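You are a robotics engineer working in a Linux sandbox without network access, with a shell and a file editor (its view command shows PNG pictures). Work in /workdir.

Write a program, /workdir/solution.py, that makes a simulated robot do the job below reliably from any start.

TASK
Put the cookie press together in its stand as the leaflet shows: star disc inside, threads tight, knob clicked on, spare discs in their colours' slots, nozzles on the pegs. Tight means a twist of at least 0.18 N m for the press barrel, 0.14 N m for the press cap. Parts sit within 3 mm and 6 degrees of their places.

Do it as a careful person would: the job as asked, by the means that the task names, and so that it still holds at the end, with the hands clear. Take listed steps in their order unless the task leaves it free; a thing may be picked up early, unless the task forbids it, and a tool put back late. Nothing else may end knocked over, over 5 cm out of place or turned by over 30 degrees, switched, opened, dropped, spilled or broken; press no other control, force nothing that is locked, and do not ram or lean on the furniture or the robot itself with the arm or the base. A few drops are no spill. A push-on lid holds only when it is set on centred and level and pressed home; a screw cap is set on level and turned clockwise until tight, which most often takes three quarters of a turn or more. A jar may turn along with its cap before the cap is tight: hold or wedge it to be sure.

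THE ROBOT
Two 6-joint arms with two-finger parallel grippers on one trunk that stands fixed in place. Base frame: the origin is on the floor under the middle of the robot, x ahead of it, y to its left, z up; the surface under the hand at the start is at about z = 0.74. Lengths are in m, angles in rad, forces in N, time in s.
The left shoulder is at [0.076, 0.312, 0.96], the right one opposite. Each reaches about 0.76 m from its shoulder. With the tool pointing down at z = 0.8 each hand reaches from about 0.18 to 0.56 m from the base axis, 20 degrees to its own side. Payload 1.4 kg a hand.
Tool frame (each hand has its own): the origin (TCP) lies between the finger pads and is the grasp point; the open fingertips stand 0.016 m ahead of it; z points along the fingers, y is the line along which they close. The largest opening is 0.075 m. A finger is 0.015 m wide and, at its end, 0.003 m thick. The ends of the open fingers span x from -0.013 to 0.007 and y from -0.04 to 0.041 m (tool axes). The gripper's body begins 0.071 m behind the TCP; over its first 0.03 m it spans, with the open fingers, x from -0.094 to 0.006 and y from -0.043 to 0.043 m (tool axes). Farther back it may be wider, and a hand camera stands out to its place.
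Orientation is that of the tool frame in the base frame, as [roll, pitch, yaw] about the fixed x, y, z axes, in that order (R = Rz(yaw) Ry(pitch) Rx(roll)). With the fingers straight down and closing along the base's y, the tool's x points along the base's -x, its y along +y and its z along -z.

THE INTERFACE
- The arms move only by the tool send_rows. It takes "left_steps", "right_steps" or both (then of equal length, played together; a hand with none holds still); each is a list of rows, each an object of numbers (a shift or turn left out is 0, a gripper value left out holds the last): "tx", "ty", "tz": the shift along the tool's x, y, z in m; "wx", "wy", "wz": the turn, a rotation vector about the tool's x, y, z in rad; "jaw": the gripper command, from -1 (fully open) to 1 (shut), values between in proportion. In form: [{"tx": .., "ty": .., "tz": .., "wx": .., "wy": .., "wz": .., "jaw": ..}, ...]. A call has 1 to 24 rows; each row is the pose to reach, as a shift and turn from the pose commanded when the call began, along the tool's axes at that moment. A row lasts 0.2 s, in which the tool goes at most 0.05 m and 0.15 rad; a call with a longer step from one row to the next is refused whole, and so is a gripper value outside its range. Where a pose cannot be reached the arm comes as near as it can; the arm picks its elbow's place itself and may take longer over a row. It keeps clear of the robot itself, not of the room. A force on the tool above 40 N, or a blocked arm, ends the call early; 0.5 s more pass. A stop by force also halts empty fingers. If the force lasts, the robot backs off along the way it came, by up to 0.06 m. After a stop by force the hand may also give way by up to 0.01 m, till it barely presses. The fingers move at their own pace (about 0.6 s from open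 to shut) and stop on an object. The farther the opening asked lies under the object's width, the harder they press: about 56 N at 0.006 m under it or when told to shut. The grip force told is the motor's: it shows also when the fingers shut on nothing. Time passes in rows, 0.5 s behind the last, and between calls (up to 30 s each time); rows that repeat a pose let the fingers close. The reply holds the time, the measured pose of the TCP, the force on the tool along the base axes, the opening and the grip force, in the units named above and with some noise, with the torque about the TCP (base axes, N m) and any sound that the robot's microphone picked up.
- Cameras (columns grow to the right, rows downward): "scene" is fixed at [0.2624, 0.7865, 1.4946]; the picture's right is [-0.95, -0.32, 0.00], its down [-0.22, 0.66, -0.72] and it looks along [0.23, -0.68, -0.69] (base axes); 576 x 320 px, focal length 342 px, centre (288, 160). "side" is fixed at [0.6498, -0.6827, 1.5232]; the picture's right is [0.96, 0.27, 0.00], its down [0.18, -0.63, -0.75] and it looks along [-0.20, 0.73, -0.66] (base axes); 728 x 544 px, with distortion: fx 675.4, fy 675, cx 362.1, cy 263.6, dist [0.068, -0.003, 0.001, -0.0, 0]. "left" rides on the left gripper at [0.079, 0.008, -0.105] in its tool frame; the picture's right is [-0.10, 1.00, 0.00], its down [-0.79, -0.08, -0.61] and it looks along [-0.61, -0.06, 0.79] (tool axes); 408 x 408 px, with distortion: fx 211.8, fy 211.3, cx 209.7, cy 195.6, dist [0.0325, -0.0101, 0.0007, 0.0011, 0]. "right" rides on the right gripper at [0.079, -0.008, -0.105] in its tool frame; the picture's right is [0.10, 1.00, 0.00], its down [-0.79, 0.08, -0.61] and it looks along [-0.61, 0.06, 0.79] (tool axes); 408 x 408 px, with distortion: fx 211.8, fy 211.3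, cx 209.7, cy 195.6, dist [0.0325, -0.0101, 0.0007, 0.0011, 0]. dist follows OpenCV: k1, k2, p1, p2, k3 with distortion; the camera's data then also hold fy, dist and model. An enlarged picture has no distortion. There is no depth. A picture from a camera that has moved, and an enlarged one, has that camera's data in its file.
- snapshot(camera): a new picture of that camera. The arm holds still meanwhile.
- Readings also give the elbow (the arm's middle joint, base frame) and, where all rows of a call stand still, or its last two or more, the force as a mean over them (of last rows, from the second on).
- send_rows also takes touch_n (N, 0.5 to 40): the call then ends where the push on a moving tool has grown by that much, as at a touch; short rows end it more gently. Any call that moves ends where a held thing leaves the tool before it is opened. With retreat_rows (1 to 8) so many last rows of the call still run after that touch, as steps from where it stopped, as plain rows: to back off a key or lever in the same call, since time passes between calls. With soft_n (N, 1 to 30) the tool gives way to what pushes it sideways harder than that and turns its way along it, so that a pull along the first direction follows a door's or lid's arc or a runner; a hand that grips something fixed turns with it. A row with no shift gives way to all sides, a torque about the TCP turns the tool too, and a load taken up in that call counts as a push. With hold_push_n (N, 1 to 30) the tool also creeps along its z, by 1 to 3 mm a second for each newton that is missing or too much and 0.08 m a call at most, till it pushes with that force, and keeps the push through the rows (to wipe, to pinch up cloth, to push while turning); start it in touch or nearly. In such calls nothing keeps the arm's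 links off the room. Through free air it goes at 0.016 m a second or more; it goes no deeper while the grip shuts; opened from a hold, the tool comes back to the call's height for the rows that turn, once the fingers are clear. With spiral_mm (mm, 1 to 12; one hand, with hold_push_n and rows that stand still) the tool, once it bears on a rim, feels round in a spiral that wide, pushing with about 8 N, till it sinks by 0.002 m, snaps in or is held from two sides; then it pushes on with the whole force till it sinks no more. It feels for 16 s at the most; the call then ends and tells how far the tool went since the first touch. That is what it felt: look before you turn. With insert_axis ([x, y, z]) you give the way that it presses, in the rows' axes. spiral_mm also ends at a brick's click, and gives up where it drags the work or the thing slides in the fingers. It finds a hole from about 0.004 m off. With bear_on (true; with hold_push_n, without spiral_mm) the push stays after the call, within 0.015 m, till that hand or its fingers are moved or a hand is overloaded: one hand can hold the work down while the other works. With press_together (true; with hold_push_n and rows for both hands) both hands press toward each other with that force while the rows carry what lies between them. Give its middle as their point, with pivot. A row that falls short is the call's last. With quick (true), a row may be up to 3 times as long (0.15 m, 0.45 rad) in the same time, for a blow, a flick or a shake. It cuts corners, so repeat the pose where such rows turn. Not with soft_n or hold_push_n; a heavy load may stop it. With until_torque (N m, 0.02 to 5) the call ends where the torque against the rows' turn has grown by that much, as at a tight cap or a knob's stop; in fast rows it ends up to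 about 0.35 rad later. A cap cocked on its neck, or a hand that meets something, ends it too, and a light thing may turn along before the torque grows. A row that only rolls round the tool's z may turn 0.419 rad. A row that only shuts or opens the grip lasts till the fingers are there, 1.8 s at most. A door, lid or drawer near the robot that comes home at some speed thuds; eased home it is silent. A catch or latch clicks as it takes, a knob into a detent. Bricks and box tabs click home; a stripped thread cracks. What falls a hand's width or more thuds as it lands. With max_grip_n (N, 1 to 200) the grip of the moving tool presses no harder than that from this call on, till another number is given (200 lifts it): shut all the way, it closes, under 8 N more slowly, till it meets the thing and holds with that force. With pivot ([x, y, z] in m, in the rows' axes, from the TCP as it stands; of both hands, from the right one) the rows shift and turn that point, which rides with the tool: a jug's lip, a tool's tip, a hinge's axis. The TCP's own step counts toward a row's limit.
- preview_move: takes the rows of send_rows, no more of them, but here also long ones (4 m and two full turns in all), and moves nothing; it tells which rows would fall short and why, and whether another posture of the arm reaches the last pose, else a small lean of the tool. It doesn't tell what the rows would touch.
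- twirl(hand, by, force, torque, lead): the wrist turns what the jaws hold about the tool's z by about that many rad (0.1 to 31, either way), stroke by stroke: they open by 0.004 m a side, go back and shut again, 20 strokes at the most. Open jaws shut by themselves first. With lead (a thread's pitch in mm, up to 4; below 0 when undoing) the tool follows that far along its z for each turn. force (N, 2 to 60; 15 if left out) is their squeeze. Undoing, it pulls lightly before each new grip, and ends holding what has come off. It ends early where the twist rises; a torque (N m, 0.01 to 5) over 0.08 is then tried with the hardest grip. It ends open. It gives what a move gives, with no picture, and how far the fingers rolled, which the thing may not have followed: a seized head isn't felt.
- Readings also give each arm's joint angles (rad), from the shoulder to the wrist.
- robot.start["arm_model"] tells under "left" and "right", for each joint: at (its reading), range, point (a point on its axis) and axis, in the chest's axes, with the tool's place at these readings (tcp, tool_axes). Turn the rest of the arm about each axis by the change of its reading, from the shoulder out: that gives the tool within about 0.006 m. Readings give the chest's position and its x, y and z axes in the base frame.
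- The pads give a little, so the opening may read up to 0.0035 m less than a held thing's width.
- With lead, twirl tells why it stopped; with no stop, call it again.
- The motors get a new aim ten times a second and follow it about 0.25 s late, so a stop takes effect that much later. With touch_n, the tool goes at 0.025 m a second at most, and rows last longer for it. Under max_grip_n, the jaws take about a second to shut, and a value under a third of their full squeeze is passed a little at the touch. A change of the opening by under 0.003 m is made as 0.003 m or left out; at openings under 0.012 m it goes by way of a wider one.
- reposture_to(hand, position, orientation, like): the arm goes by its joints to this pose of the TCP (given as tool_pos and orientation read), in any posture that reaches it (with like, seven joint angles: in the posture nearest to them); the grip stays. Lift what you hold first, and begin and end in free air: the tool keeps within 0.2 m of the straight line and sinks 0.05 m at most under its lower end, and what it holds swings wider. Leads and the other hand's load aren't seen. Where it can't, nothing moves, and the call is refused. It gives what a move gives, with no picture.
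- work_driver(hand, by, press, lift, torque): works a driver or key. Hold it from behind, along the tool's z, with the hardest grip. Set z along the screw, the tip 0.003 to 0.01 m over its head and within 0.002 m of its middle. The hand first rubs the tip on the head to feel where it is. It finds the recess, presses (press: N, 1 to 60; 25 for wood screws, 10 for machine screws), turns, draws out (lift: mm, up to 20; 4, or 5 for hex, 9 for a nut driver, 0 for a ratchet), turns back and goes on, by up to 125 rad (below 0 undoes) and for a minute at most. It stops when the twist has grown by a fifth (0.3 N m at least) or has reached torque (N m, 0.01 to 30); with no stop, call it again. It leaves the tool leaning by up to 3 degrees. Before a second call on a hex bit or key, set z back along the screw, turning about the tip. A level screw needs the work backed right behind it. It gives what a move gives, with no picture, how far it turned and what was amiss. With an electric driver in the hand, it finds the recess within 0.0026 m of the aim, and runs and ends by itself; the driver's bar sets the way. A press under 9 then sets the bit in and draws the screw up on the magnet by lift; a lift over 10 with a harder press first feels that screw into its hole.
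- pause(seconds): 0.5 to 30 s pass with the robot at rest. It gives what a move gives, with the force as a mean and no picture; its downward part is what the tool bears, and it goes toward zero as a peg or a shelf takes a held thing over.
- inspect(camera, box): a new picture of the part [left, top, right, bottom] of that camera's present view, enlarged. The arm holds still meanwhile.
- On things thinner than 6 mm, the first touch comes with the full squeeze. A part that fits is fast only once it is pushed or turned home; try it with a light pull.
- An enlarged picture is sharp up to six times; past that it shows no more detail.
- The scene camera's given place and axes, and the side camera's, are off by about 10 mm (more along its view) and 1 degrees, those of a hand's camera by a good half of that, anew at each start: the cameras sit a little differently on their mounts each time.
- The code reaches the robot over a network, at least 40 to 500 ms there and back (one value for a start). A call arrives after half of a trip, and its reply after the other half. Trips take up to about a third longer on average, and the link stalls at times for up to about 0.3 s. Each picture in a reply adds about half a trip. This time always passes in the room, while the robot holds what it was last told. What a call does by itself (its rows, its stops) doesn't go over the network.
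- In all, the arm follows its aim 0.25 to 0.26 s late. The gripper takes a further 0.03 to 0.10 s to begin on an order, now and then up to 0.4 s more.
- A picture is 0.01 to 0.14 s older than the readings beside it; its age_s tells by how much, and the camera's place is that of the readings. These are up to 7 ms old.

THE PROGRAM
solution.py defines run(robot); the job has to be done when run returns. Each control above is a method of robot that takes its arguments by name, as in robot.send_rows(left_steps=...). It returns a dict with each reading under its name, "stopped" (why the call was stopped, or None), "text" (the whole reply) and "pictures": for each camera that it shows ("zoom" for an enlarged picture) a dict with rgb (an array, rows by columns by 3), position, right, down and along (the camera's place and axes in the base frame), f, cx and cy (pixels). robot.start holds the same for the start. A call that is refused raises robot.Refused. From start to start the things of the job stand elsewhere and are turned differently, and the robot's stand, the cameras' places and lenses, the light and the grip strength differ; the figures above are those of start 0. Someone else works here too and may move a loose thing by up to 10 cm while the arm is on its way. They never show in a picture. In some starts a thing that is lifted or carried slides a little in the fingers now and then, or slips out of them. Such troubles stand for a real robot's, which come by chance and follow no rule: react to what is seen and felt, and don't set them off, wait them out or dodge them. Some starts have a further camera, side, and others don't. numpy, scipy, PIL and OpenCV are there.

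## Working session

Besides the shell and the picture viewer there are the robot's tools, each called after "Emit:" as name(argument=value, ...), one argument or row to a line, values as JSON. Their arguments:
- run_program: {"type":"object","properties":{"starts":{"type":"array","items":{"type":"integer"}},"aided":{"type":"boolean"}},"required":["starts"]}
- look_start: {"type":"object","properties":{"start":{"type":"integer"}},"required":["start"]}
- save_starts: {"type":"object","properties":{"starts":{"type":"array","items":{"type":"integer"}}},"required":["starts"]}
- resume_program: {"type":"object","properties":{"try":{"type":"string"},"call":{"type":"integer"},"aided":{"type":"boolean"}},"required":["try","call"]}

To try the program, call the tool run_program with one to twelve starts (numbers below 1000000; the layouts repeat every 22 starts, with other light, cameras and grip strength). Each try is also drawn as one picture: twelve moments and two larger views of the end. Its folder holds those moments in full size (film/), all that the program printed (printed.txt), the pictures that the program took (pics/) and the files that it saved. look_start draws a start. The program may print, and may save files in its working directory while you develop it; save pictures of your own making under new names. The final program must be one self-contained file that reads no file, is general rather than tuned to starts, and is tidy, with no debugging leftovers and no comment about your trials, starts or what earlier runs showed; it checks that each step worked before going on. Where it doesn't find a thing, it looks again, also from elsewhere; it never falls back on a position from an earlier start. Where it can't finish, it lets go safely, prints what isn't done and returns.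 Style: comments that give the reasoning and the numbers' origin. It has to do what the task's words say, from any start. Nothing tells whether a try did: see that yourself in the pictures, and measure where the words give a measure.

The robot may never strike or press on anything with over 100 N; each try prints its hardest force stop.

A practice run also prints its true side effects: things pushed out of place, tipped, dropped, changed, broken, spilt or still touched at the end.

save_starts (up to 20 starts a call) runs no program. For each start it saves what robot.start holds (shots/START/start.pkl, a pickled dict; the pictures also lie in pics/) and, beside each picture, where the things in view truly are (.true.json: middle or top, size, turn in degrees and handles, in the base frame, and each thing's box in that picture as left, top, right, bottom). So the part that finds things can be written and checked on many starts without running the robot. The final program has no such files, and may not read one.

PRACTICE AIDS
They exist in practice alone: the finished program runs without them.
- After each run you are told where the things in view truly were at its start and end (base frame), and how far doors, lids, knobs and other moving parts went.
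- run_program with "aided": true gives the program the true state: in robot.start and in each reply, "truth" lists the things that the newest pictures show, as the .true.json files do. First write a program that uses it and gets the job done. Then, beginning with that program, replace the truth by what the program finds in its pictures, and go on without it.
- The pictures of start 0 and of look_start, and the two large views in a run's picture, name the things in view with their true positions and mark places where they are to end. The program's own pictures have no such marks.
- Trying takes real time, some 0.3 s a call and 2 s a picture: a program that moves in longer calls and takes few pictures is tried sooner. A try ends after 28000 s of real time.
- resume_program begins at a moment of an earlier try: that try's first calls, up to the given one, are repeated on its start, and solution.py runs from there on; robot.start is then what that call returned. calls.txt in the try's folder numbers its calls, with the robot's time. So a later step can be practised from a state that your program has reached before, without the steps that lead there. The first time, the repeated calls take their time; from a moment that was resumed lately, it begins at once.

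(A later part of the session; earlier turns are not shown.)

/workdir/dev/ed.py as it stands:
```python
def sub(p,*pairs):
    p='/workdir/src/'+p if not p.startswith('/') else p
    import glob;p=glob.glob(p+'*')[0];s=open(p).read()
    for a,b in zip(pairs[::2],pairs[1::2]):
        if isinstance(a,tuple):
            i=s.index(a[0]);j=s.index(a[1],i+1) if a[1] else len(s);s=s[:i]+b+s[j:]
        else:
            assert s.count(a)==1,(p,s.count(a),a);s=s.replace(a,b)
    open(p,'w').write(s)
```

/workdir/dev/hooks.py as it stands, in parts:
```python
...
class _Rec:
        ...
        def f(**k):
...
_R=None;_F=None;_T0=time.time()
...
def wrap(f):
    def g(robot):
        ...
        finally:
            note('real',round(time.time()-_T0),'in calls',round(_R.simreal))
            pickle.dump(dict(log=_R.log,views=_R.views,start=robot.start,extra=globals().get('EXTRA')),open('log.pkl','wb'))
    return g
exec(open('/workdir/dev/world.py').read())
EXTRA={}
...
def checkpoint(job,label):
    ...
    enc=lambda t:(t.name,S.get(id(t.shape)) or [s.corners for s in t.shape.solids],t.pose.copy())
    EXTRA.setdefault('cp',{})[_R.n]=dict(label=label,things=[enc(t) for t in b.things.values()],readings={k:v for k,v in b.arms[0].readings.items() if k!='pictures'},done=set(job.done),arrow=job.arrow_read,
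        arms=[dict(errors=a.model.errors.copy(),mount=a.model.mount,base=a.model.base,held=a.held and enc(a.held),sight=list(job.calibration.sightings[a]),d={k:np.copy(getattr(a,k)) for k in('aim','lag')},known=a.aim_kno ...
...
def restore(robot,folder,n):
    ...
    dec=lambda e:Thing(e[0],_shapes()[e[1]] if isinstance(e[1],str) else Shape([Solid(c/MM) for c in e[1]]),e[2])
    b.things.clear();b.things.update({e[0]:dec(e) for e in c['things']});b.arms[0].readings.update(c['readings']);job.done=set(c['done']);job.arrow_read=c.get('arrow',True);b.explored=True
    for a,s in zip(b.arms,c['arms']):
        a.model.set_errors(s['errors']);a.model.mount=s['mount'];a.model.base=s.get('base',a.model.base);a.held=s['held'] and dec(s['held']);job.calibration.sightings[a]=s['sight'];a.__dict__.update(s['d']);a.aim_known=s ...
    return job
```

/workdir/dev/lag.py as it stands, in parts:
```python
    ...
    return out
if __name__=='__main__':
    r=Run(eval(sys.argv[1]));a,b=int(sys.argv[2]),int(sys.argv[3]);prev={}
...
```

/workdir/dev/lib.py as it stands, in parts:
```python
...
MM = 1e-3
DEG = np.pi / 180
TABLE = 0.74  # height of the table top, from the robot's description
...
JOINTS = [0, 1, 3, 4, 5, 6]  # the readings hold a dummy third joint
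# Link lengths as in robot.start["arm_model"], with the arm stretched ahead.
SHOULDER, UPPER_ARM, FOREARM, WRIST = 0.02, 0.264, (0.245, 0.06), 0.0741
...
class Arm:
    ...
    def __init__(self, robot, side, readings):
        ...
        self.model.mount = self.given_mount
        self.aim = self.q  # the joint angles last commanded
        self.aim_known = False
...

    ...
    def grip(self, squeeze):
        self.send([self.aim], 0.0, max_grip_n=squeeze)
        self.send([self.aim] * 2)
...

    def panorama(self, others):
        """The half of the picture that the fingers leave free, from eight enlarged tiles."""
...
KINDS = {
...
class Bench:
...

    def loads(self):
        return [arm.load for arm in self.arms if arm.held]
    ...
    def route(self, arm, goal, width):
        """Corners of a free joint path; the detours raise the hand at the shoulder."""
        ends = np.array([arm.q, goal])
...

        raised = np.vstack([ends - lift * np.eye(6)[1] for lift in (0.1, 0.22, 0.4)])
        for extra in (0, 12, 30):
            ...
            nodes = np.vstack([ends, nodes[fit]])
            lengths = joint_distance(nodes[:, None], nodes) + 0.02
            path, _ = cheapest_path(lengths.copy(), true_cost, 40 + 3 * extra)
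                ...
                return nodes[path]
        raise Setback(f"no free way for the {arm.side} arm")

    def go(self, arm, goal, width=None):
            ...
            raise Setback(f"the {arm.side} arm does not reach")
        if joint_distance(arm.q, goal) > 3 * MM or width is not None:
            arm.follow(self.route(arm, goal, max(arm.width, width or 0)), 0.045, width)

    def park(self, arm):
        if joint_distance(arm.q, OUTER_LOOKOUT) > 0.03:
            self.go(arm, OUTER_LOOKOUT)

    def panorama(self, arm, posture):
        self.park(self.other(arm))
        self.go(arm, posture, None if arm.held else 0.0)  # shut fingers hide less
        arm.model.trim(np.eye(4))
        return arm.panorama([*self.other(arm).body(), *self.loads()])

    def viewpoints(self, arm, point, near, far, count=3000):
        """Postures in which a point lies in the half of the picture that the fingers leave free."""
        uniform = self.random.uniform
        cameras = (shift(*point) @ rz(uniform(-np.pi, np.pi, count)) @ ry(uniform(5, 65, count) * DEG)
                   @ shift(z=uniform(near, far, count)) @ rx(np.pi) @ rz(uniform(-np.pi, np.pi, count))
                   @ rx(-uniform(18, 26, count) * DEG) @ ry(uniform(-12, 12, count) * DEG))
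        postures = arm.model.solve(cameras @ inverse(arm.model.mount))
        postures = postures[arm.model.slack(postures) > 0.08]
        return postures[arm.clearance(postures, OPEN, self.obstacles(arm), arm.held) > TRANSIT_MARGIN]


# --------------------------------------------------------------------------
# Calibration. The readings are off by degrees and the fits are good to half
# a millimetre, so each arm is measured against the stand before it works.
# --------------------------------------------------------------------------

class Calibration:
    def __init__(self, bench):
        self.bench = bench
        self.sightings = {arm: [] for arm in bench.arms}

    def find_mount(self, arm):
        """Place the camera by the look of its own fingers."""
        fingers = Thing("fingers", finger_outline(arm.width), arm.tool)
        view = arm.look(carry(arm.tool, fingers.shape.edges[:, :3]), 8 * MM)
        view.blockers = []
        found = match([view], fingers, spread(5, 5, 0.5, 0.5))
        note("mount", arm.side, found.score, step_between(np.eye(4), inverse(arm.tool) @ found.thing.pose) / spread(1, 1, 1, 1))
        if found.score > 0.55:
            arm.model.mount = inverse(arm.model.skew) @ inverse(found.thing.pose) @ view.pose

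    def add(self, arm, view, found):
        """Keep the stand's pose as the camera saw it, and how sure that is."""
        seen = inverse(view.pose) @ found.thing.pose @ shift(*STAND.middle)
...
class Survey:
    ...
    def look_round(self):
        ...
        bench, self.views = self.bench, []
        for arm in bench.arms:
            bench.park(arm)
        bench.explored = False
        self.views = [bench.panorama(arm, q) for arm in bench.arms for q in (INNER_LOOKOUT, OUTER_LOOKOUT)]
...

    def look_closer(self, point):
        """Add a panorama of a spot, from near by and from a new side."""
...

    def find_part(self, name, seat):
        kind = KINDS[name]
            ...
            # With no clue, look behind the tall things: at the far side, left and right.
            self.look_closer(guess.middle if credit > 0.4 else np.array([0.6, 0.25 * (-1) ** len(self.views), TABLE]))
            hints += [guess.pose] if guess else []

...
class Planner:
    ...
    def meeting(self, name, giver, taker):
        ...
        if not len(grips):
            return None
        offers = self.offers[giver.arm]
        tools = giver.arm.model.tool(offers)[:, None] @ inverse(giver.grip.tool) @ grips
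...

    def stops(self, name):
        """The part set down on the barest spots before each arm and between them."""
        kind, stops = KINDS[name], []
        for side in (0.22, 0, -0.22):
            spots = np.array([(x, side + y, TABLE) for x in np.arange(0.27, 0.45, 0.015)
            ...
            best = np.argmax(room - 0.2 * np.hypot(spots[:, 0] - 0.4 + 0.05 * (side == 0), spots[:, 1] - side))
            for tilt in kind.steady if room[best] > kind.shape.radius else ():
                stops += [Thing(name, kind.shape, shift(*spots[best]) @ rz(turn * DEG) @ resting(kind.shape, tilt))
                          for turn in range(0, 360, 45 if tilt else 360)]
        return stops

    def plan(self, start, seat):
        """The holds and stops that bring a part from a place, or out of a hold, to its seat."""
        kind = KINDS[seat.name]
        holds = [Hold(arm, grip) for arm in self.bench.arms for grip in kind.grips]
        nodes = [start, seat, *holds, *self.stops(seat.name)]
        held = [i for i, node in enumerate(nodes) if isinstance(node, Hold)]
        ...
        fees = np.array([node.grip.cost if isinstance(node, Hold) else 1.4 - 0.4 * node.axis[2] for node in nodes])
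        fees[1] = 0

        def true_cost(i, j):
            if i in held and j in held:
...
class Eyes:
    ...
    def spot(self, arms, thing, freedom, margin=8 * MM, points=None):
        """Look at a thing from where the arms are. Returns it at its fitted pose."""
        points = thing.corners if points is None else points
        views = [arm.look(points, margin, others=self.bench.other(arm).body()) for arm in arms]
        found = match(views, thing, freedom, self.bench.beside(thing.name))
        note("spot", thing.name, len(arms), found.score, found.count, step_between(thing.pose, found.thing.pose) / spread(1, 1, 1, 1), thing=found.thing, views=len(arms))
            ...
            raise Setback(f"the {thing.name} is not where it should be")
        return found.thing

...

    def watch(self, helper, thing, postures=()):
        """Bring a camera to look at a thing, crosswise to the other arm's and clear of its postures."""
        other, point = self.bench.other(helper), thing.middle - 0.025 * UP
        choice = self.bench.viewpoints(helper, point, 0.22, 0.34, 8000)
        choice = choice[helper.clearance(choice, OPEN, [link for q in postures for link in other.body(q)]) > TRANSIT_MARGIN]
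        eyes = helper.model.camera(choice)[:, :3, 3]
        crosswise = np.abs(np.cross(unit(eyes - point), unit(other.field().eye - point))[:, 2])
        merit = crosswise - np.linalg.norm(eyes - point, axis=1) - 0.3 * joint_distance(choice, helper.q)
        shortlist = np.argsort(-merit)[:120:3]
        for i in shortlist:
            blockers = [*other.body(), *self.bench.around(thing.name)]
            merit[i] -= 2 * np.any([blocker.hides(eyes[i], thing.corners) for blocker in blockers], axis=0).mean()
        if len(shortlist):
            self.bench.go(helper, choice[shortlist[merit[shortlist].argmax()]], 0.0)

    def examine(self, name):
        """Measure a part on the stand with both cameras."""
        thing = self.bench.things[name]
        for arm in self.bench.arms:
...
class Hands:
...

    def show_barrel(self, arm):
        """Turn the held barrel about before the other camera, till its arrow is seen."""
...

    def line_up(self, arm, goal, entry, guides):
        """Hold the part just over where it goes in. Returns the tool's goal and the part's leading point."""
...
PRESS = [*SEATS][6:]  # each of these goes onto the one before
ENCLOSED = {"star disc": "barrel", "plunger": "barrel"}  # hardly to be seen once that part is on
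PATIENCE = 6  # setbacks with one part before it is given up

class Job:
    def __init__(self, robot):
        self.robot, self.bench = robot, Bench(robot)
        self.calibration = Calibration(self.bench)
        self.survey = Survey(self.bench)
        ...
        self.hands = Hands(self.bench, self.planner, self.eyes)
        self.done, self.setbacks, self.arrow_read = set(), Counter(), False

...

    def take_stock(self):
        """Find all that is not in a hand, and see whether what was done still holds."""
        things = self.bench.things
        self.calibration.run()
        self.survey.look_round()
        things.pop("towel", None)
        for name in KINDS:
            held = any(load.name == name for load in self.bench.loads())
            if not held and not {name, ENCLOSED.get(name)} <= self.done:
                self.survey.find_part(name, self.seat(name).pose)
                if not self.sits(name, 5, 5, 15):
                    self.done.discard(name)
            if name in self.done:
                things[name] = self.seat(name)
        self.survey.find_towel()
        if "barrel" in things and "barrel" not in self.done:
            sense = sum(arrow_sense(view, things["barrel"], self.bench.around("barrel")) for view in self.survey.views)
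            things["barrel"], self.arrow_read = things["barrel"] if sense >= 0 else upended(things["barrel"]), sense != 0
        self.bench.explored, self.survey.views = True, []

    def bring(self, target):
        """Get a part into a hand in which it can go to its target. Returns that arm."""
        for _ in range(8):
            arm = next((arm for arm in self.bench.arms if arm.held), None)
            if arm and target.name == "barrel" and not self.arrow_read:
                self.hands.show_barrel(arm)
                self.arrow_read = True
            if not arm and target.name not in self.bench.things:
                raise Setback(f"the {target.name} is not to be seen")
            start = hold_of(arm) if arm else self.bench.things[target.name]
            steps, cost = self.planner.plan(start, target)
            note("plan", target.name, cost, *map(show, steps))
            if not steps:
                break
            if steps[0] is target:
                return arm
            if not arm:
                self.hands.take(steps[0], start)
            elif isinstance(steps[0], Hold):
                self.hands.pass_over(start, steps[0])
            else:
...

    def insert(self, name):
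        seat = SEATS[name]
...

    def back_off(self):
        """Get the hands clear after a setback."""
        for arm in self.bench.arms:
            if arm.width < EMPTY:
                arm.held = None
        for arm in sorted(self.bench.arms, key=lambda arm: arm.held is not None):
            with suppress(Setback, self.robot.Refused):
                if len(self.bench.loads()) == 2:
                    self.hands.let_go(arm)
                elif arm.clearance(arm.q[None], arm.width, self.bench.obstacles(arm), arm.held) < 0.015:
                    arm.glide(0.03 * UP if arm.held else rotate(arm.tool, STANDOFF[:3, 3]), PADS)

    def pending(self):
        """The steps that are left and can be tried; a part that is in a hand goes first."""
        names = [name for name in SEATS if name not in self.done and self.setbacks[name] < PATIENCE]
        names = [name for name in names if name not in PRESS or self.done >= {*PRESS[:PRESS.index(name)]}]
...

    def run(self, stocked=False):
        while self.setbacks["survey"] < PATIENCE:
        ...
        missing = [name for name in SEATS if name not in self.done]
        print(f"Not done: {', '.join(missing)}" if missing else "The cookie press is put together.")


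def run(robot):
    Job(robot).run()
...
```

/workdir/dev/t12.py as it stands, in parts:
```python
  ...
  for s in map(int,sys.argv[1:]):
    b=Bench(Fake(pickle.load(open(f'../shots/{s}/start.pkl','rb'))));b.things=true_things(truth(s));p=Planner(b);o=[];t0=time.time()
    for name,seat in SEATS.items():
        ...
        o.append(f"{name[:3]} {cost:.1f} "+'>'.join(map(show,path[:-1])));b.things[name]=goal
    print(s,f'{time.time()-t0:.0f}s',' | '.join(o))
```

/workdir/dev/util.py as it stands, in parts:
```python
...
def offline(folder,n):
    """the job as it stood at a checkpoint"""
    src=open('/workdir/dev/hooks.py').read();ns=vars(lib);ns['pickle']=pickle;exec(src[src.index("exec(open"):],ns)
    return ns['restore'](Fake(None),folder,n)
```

```bash
cd /workdir/dev; cp -r ../src ../src_032; cat > e1.py <<'E'
from ed import sub
sub('40',
('        raised = np.vstack([ends - lift','            lengths = joint_distance'),
'''        escapes = np.vstack([*(ends - lift * np.eye(6)[1] for lift in (0.1, 0.22, 0.4)),
                             arm.model.solve(arm.model.tool(ends) @ shift(z=-0.08))])
        for extra in (0, 12, 30, 100):
            scattered = self.random.choice(escapes, extra) + self.random.normal(0, 0.25, (extra, 6))
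            nodes = np.vstack([escapes, scattered, OUTER_LOOKOUT])
            nodes = nodes[arm.model.slack(nodes) > 0]
            nodes = np.vstack([ends, nodes[arm.clearance(nodes, width, obstacles, arm.held) > 5 * MM]])
''',
'"""Corners of a free joint path; the detours raise the hand at the shoulder."""','"""Corners of a free joint path, or None. The detours raise the hand or draw it back."""',
'''        raise Setback(f"no free way for the {arm.side} arm")
''','''        return None
''',
('        if joint_distance(arm.q, goal) > 3 * MM or','    def park'),
'''        if joint_distance(arm.q, goal) > 3 * MM or width is not None:
            self.go_to_any(arm, [goal], width)

    def go_to_any(self, arm, goals, width):
        for goal in goals:
            corners = self.route(arm, goal, max(arm.width, width or 0))
            if corners is not None:
                return arm.follow(corners, 0.045, width)
        raise Setback(f"no free way for the {arm.side} arm")

''',
('    def panorama(self','    def viewpoints'),
'''    def panorama(self, arm, posture=None):
        if posture is not None:
            self.park(self.other(arm))
            self.go(arm, posture, None if arm.held else 0.0)  # shut fingers hide less
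        arm.model.trim(np.eye(4))
        return arm.panorama([*self.other(arm).body(), *self.loads()])

''',
('    def viewpoints',None),
'''    def viewpoints(self, arm, point, near, far, count=3000):
        """Postures in which a point lies in the half of the picture that the fingers leave free."""
        uniform = self.random.uniform
        cameras = (shift(*point) @ rz(uniform(-np.pi, np.pi, count)) @ ry(uniform(5, 65, count) * DEG)
                   @ shift(z=uniform(near, far, count)) @ rx(np.pi) @ rz(uniform(-np.pi, np.pi, count))
                   @ rx(-uniform(18, 26, count) * DEG) @ ry(uniform(-12, 12, count) * DEG))
        postures = arm.model.solve(cameras @ inverse(arm.model.mount))
        postures = postures[arm.model.slack(postures) > 0.08]
        return postures[arm.clearance(postures, OPEN, self.obstacles(arm), arm.held) > TRANSIT_MARGIN]

    def vantages(self, arm, thing, far, taste, keep_off=()):
        """The best viewpoints of a thing and their merits; `taste` rates the directions toward the camera."""
        point = thing.middle - 0.025 * UP  # so that what it stands on shows too
        choice = self.viewpoints(arm, point, 0.22, far, 8000)
        choice = choice[arm.clearance(choice, OPEN, keep_off) > TRANSIT_MARGIN]
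        sights = arm.model.camera(choice)[:, :3, 3] - point
        merits = taste(unit(sights)) - np.linalg.norm(sights, axis=1) - 0.3 * joint_distance(choice, arm.q)
        blockers = [*self.other(arm).body(), *self.around(thing.name)]
        shortlist = np.argsort(-merits)[:120:3]
        for i in shortlist:
            merits[i] -= 2 * np.any([other.hides(point + sights[i], thing.corners) for other in blockers], axis=0).mean()
        best = shortlist[np.argsort(-merits[shortlist])[:4]]
        return choice[best], merits[best]

    def face(self, thing, taste):
        """Bring the empty hand that can do so best to look at a thing. Returns its arm."""
        options = {arm: self.vantages(arm, thing, 0.45, taste) for arm in self.arms if not arm.held}
        arm = max(options, key=lambda arm: options[arm][1].max(initial=-np.inf))
        self.go_to_any(arm, options[arm][0], 0.0)
        return arm


''')
sub('50',
('    def look_closer','    def find_part'),
'''    def look_closer(self, thing):
        """Add a panorama of a thing, from near by and from a new side."""
        earlier = unit(np.array([view.eye for view in self.views]) - thing.middle)
        arm = self.bench.face(thing, lambda sights: -2 * (sights @ earlier.T).max(1))
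        self.views.append(self.register(self.bench.panorama(arm)))
        self.bench.park(arm)

''',
('            self.look_closer(guess.middle','            hints +='),
'''            far_side = Thing(name, kind.shape, shift(0.6, 0.25 * (-1) ** len(self.views), TABLE + 0.02))
            self.look_closer(guess if credit > 0.4 else far_side)
''')
sub('65',
('    def watch(self','    def examine'),
'''    def watch(self, helper, thing, postures=()):
        """Bring a camera to look at a thing, crosswise to the other arm's and clear of its postures."""
        other = self.bench.other(helper)
        sight = unit(other.field().eye - thing.middle)
        choice, _ = self.bench.vantages(helper, thing, 0.34, lambda sights: np.abs(np.cross(sights, sight)[:, 2]),
                                        [link for q in postures for link in other.body(q)])
        if len(choice):
            self.bench.go_to_any(helper, choice, 0.0)

    def arrow_from(self, barrel, side):
        """Look for the barrel's arrow from one side. Returns its sense along the barrel's z, or 0."""
        arm = self.bench.face(barrel, lambda sights: 3 * sights @ side)
        view = arm.look(barrel.corners, 10 * MM, others=self.bench.other(arm).body())
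        self.bench.park(arm)
        others = self.bench.around("barrel")
        return arrow_sense(view, match([view], barrel, spread(4, 3, 2, 3), others).thing, others)

''',
('        found = match(views, thing, freedom, self','        return found.thing'),
'''        found = match(views, thing, freedom, others)
        note("spot", thing.name, len(arms), found.score, found.count, step_between(thing.pose, found.thing.pose) / spread(1, 1, 1, 1), thing=found.thing, views=len(arms))
        if found.score < 0.55:  # it may have slid, rolled or been moved farther than was thought
            views = [arm.look(points, margin + 20 * MM, others=self.bench.other(arm).body()) for arm in arms]
            steps = self.bench.random.normal(0, 2.5, (20, 6)) @ (np.diag(freedom) if freedom.ndim == 1 else freedom.T)
            best = max((match(views, displaced(thing, step), freedom, others) for step in steps),
                       key=lambda other: other.score * min(other.count / (found.count + 1), 1))
            found = best if best.score > max(0.55, found.score + 0.12) else found
            note("wider", thing.name, best.score, best.count, step_between(thing.pose, best.thing.pose) / spread(1, 1, 1, 1), thing=best.thing, views=len(arms))
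        if found.score < 0.4:
            raise Setback(f"the {thing.name} is not where it should be")
''',
'''        points = thing.corners if points is None else points
''','''        points, others = thing.corners if points is None else points, self.bench.beside(thing.name)
''')
sub('70',
('    def show_barrel','    def line_up'),
'''    def put_aside(self, arm):
        """Set the held part down on a bare spot, in a steady way if the grip allows it."""
        for tilt in (*KINDS[arm.held.name].steady, *range(0, 181, 30)):
            stops = self.planner.stops(arm.held.name, [tilt])
            costs = [self.planner.stance(hold_of(arm), stop)[1] for stop in stops]
            if np.isfinite(costs).any():
                return self.set_down(arm, stops[np.argmin(costs)])
        raise Setback(f"no place to put the {arm.held.name} down")

    def show_barrel(self, arm):
        """Show the other camera both sides of the barrel that the fingers leave free, for its arrow."""
        helper, offers = self.bench.other(arm), self.planner.offers[arm][:600]
        self.bench.park(helper)
        offers = offers[arm.clearance(offers, OPEN, self.bench.obstacles(arm), arm.held) > TRANSIT_MARGIN]
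        for sign in (1, -1):
            side = sign * unit(np.cross(arm.held.axis, (0, 1, 0)))
            sides = arm.model.tool(offers)[:, :3, :3] @ side
            self.bench.go(arm, offers[np.argmax(sides @ (0, helper.model.foot[1, 3], 0.3))])
            sense = self.eyes.arrow_from(arm.load, rotate(arm.tool, side))
            if sense:
                arm.held = arm.held if sense > 0 else upended(arm.held)
                return
        raise Setback("the barrel's arrow is not to be seen")

''')
sub('60',
('    def stops(self','        for side in (0.22'),
'''    def stops(self, name, tilts):
        """The part set down on the barest spots before each arm and between them."""
        kind, stops = KINDS[name], []
''',
'for tilt in kind.steady if room','for tilt in tilts if room',
'45 if tilt else 360','45 if tilt % 180 else 360',
'    def plan(self, start, seat):\n        """The holds and stops that bring a part from a place, or out of a hold, to its seat."""',
'''    def plan(self, start, seat, whim):
        """The holds and stops that bring a part from a place, or out of a hold, to its seat.

        With some whim the grips cost a random extra, so that a way that failed is not just repeated.
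        """''',
'self.stops(seat.name)','self.stops(seat.name, kind.steady)',
'''        fees[1] = 0
''','''        fees[1] = 0
        fees[held] += whim * (1 + np.sin(0.6 * np.array(held) + self.bench.random.uniform(0, 7)))
''')
sub('80',
('ENCLOSED =','PATIENCE ='),'''ENCLOSED = {"star disc": "barrel", "plunger": "barrel", "barrel": "cap"}  # hardly to be seen once that part is on
''',
('    def take_stock','    def insert'),
'''    def take_stock(self):
        """Find the things, and see whether what was done still holds."""
        things = self.bench.things
        self.calibration.run()
        self.survey.look_round()
        things.update({name: self.seat(name) for name in self.done})
        if not self.bench.loads():  # a held part hides too much
            things.pop("towel", None)
            for name in KINDS:
                if not {name, ENCLOSED.get(name)} <= self.done:
                    self.survey.find_part(name, self.seat(name).pose)
                if name in self.done and self.sits(name, 5, 5, 15):
                    things[name] = self.seat(name)
                elif name in self.done:
                    self.done.remove(name)
                    if name in PRESS and self.done & {*PRESS[2:]}:
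                        self.setbacks[name] = PATIENCE  # screwed parts cannot be taken one by one
            self.survey.find_towel()
            self.arrow = 0
            if "barrel" in things and "barrel" not in self.done:
                others = self.bench.around("barrel")
                self.heed_arrow(sum(arrow_sense(view, things["barrel"], others) for view in self.survey.views))
        self.bench.explored, self.survey.views = True, []

    def heed_arrow(self, sense):
        """The barrel's ends look alike; only its printed arrow tells which is to be up."""
        self.arrow = abs(sense)
        if sense < 0:
            self.bench.things["barrel"] = upended(self.bench.things["barrel"])

    def seek_arrow(self, arm):
        """Look from both sides where the barrel lies; in the hand, look at what was underneath."""
        if arm:
            self.hands.show_barrel(arm)
            self.arrow = 1
        for sign in (1, -1):
            if not self.arrow:
                barrel = self.bench.things["barrel"]
                self.bench.park_both()
                self.heed_arrow(self.eyes.arrow_from(barrel, sign * unit(np.cross(barrel.axis, UP))))

    def bring(self, target):
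        """Get a part into a hand in which it can go to its target. Returns that arm."""
        for _ in range(8):
            arm = self.bench.holder()
            if not arm and target.name not in self.bench.things:
                raise Setback(f"the {target.name} is not to be seen")
            if target.name == "barrel" and not self.arrow:
                self.seek_arrow(arm)
            start = hold_of(arm) if arm else self.bench.things[target.name]
            steps, cost = self.planner.plan(start, target, 0.3 * max(self.setbacks[target.name] - 1, 0))
            note("plan", target.name, cost, *map(show, steps))
            if not steps:
                break
            if steps[0] is target:
                return arm
            if not arm:
                self.hands.take(steps[0], start)
            elif isinstance(steps[0], Hold):
                self.hands.pass_over(start, steps[0])
            else:
                self.hands.set_down(arm, steps[0])
        raise Setback(f"no way to get the {target.name} to its place")

''',
'self.done, self.setbacks, self.arrow_read = set(), Counter(), False','self.done, self.setbacks = set(), Counter()\n        self.arrow = 0  # how clearly the barrel\'s arrow was read',
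('    def run(self, stocked','def run(robot)'),
'''    def attempt(self, name, step, *arguments):
        """Do a step. After a setback the hands back off, and stock has to be taken anew."""
        try:
            step(*arguments)
        except (Setback, self.robot.Refused, ValueError) as setback:  # ValueError: nothing left to choose from
            print(f"Setback: {setback}")
            note("SETBACK", name, setback, traceback.extract_tb(setback.__traceback__)[-4:])
            self.setbacks[name] += 1
            self.stocked = False
            self.back_off()

    def next_step(self):
        """Returns what is to be done next, as the arguments of `attempt`, or None."""
        arm, pending = self.bench.holder(), self.pending()
        if self.setbacks["stock"] >= PATIENCE:
            return None
        if not self.stocked:
            return "stock", self.take_stock
        if pending:
            return pending[0], self.fit, pending[0]
        return None

    def run(self):
        pass


''')
E
python3 e1.py
```

```text
(no output)
```

```bash
cd /workdir/dev; cat > e2.py <<'E'
from ed import sub
sub('40',
'''    def loads(self):''','''    def holder(self):
        return next((arm for arm in self.arms if arm.held), None)

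    def loads(self):''',
'''    def panorama(self, arm, posture=None):''','''    def park_both(self):
        with suppress(Setback):  # the right arm may have to make way first
            self.park(self.arms[0])
        self.park(self.arms[1])
        self.park(self.arms[0])

    def panorama(self, arm, posture=None):''')
sub('50','''        for arm in bench.arms:
            bench.park(arm)
''','''        bench.park_both()
''')
sub('80',
('    def back_off','    def pending'),
'''    def back_off(self):
        """Get the hands clear after a setback. Every second time, start afresh with a held part."""
        for arm in self.bench.arms:
            if arm.width < EMPTY:
                arm.held = None
        for arm in sorted(self.bench.arms, key=lambda arm: arm.held is not None):
            with suppress(*self.troubles):
                if len(self.bench.loads()) == 2:
                    self.hands.let_go(arm)
                elif arm.clearance(arm.q[None], arm.width, self.bench.obstacles(arm), arm.held) < 0.015:
                    arm.glide(0.03 * UP if arm.held else rotate(arm.tool, STANDOFF[:3, 3]), PADS)
                if arm.held and self.setbacks[arm.held.name] in ((2, 4) if KINDS[arm.held.name].steady else ()) + (PATIENCE,):
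                    self.hands.put_aside(arm)

''',
('    def attempt(self','def run(robot)'),
'''    def run(self):
        """Take stock and do what is left, till a fresh look shows that nothing is left."""
        while self.setbacks["survey"] < PATIENCE:
            step = "survey"
            try:
                self.take_stock()
                if not self.pending():
                    break
                while self.pending():
                    step = self.pending()[0]
                    note(checkpoint(self, step))
                    self.fit(step)
                self.setbacks[step] += 1
            except self.troubles as trouble:
                print(f"Setback: {trouble}")
                note("SETBACK", step, trouble, traceback.extract_tb(trouble.__traceback__)[-4:])
                self.setbacks[step] += 1
                self.back_off()
        for arm in self.bench.arms * 2:
            with suppress(*self.troubles):
                if arm.held:
                    self.hands.put_aside(arm)
                self.bench.park(arm)
        missing = [name for name in SEATS if name not in self.done]
        print(f"Not done: {', '.join(missing)}" if missing else "The cookie press is put together.")


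''',
'''        self.robot, self.bench = robot, Bench(robot)
''','''        self.troubles = Setback, robot.Refused, ValueError  # the last where there is nothing to choose from
        self.bench = Bench(robot)
''')
sub('/workdir/dev/hooks.py','arrow=job.arrow_read','arrow=job.arrow,setbacks=dict(job.setbacks)',"job.arrow_read=c.get('arrow',True)","job.arrow=c.get('arrow',True);job.setbacks.update(c.get('setbacks',{}))",
"    return job","    job.take_stock=lambda:job.__dict__.pop('take_stock')\n    return job",
"note('real',round(time.time()-_T0),'in calls',round(_R.simreal))","import resource;note('real',round(time.time()-_T0),'in calls',round(_R.simreal),'cpu',round(time.process_time()),'MB',resource.getrusage(0).ru_maxrss//1000)")
E
python3 e2.py
cat > mock.py <<'E'
"""mock.py layouts...: the whole job on a kinematic stand-in, to find planning faults"""
from util import *
import traceback
exec(open('world.py').read());exec(open('world.py').read(),vars(lib))
np.set_printoptions(precision=1,suppress=True,linewidth=200)
OUT=[];V=int(os.environ.get('V',0))
def note(*a,**k):
    s=' '.join(f'{x:.1f}' if isinstance(x,float) else str(x) for x in a)
    if a[0] in('plan','sweep','SETBACK','POOR','HIT') and (V or not(a[0]=='plan' and (a[2]<1 or len(a)==4)) and not (a[0]=='sweep' and a[1]<1)): OUT.append(s.replace('<FrameSummary file /workdir/dev/lib.py, line',''))
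lib.note=note;lib.tr=lambda *a:'';lib.fresh=lambda *a:'';lib.checkpoint=lambda j,s:globals().__setitem__('STEP',s);lib.traceback=traceback
Arm.q=property(lambda s:s.__dict__.get('_q',s.reading('joint angles')[JOINTS]));Arm.width=property(lambda s:s.__dict__.get('_w',OPEN))
ROWS=[0]
def send(s,aims,width=None,**o):
    if np.isnan(aims).any(): raise Setback('stretched')
    aims=np.array(aims);ROWS[0]+=len(aims)+2.5
    if (aims<s.model.limits[:,0]-.01).any() or (aims>s.model.limits[:,1]+.01).any(): raise Setback('limit')
    for aim in aims: s.aim,s.lag=aim,(s.lag+aim-s.aim).clip(-FRICTION,FRICTION)
    s._q=s.aim-s.lag
    if width is not None and not o.get('max_grip_n',200)<200: s._w=width
Arm.send=send
def pin(s):
    if not s.aim_known: s.aim,s.aim_known,s.lag=s.q,True,np.zeros(6)
Arm.pin_aim=pin
Arm.grip=lambda s,f:setattr(s,'_w',s._w-PLAY if s._w<OPEN else .05)
def spot(s,arms,thing,freedom,margin=0,points=None):
    n=[]
    for a in arms:
        v=a.field();v.blockers=[*a.body()[:2],a.palm_front(),*s.bench.other(a).body()];n.append(Trace(v,thing,s.bench.beside(thing.name)).count)
    if sum(n)<25 or V and min(n)<20: note('POOR',STEP,thing.name,n,traceback.extract_stack()[-2].name)
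    if sum(n)<6: raise Setback('unseen '+thing.name)
    return thing
Eyes.spot=spot
_lu=Hands.line_up
def line_up(s,arm,*a):
    r=_lu(s,arm,*a)
    if len(s.eyes.watching(arm.load))<2: note('POOR',STEP,'one watcher')
    return r
Hands.line_up=line_up
def press(s,arm,tool,point,most,snaps): arm.send([arm.model.solve(tool)]);return True
Hands.press=press
def stroke(s,arm,path,limit=np.inf): arm.send(leading(path));return [0.]*(len(path)//2-1)+[9. if np.isfinite(limit) else 0]
Hands.stroke=stroke
def arrow_from(s,barrel,side):
    arm=s.bench.face(barrel,lambda sights:3*sights@side);d=arm.field().eye-barrel.middle;OUT.append(f'arrow {arm.side[0]} {angle_between(d,side)/DEG:.0f}deg {np.linalg.norm(d):.2f}');s.bench.park(arm)
    s.n=getattr(s,'n',0)+1;return s.n==4
Eyes.arrow_from=arrow_from
def setup(s,seed=0):
    job=Job(Fake(pickle.load(open(f'../shots/{s}/start.pkl','rb'))));b=job.bench;b.things=true_things(truth(s));b.explored=True;job.take_stock=lambda:None;job.arrow=1-int(os.environ.get('A',0))
    lf=[t for t in truth(s) if 'leaflet' in t['name']][0];b.things['leaflet']=Thing('leaflet',LEAFLET,shift(lf['centre'][0]-.06,lf['centre'][1],TABLE))
    r=np.random.default_rng(s+100*seed)
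    if seed:
        for a in b.arms: a.model.set_errors(r.normal(0,.6,22)*Kinematics.DOUBT)
    if r.random()<.5: b.things['barrel']=upended(b.things['barrel'])
    return job
if __name__=='__main__':
  for s in map(int,sys.argv[1:]):
    t0=time.time();OUT.clear();ROWS[0]=0;job=setup(s,int(os.environ.get('S',0)));lib.PATIENCE=2
    import io,contextlib
    with contextlib.redirect_stdout(io.StringIO()) as f: job.run()
    print(s,f'{time.time()-t0:.0f}s',f.getvalue().split('\n')[-2][:60].replace('The cookie press is put together.','ok'),'|',' | '.join(OUT),flush=True)
E
(A=1 python3 mock.py 0 1 2 3 4 5 6 7 8 9 10 > /tmp/a.txt 2>&1 &) ; sleep 2; A=1 python3 mock.py 11 12 13 14 15 16 17 18 19 20 21 > /tmp/b.txt 2>&1; sleep 20; cat /tmp/a.txt /tmp/b.txt | cut -c1-900
```

```text
Traceback (most recent call last):
  File "/workdir/dev/mock.py", line 57, in <module>
    t0=time.time();OUT.clear();ROWS[0]=0;job=setup(s,int(os.environ.get('S',0)));lib.PATIENCE=2
                                             ~~~~~^^^^^^^^^^^^^^^^^^^^^^^^^^^^^^
  File "/workdir/dev/mock.py", line 49, in setup
    lf=[t for t in truth(s) if 'leaflet' in t['name']][0];b.things['leaflet']=Thing('leaflet',LEAFLET,shift(lf['centre'][0]-.06,lf['centre'][1],TABLE))
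       ~~~~~~~~~~~~~~~~~~~~~~~~~~~~~~~~~~~~~~~~~~~~~~~^^^
IndexError: list index out of range
Traceback (most recent call last):
  File "/workdir/dev/mock.py", line 57, in <module>
    t0=time.time();OUT.clear();ROWS[0]=0;job=setup(s,int(os.environ.get('S',0)));lib.PATIENCE=2
                                             ~~~~~^^^^^^^^^^^^^^^^^^^^^^^^^^^^^^
  File "/workdir/dev/mock.py", line 49, in setup
    lf=[t for t in truth(s) if 'leaflet' in t['name']][0];b.things['leaflet']=Thing('leaflet',LEAFLET,shift(lf['centre'][0]-.06,lf['centre'][1],TABLE))
       ~~~~~~~~~~~~~~~~~~~~~~~~~~~~~~~~~~~~~~~~~~~~~~~^^^
IndexError: list index out of range
```

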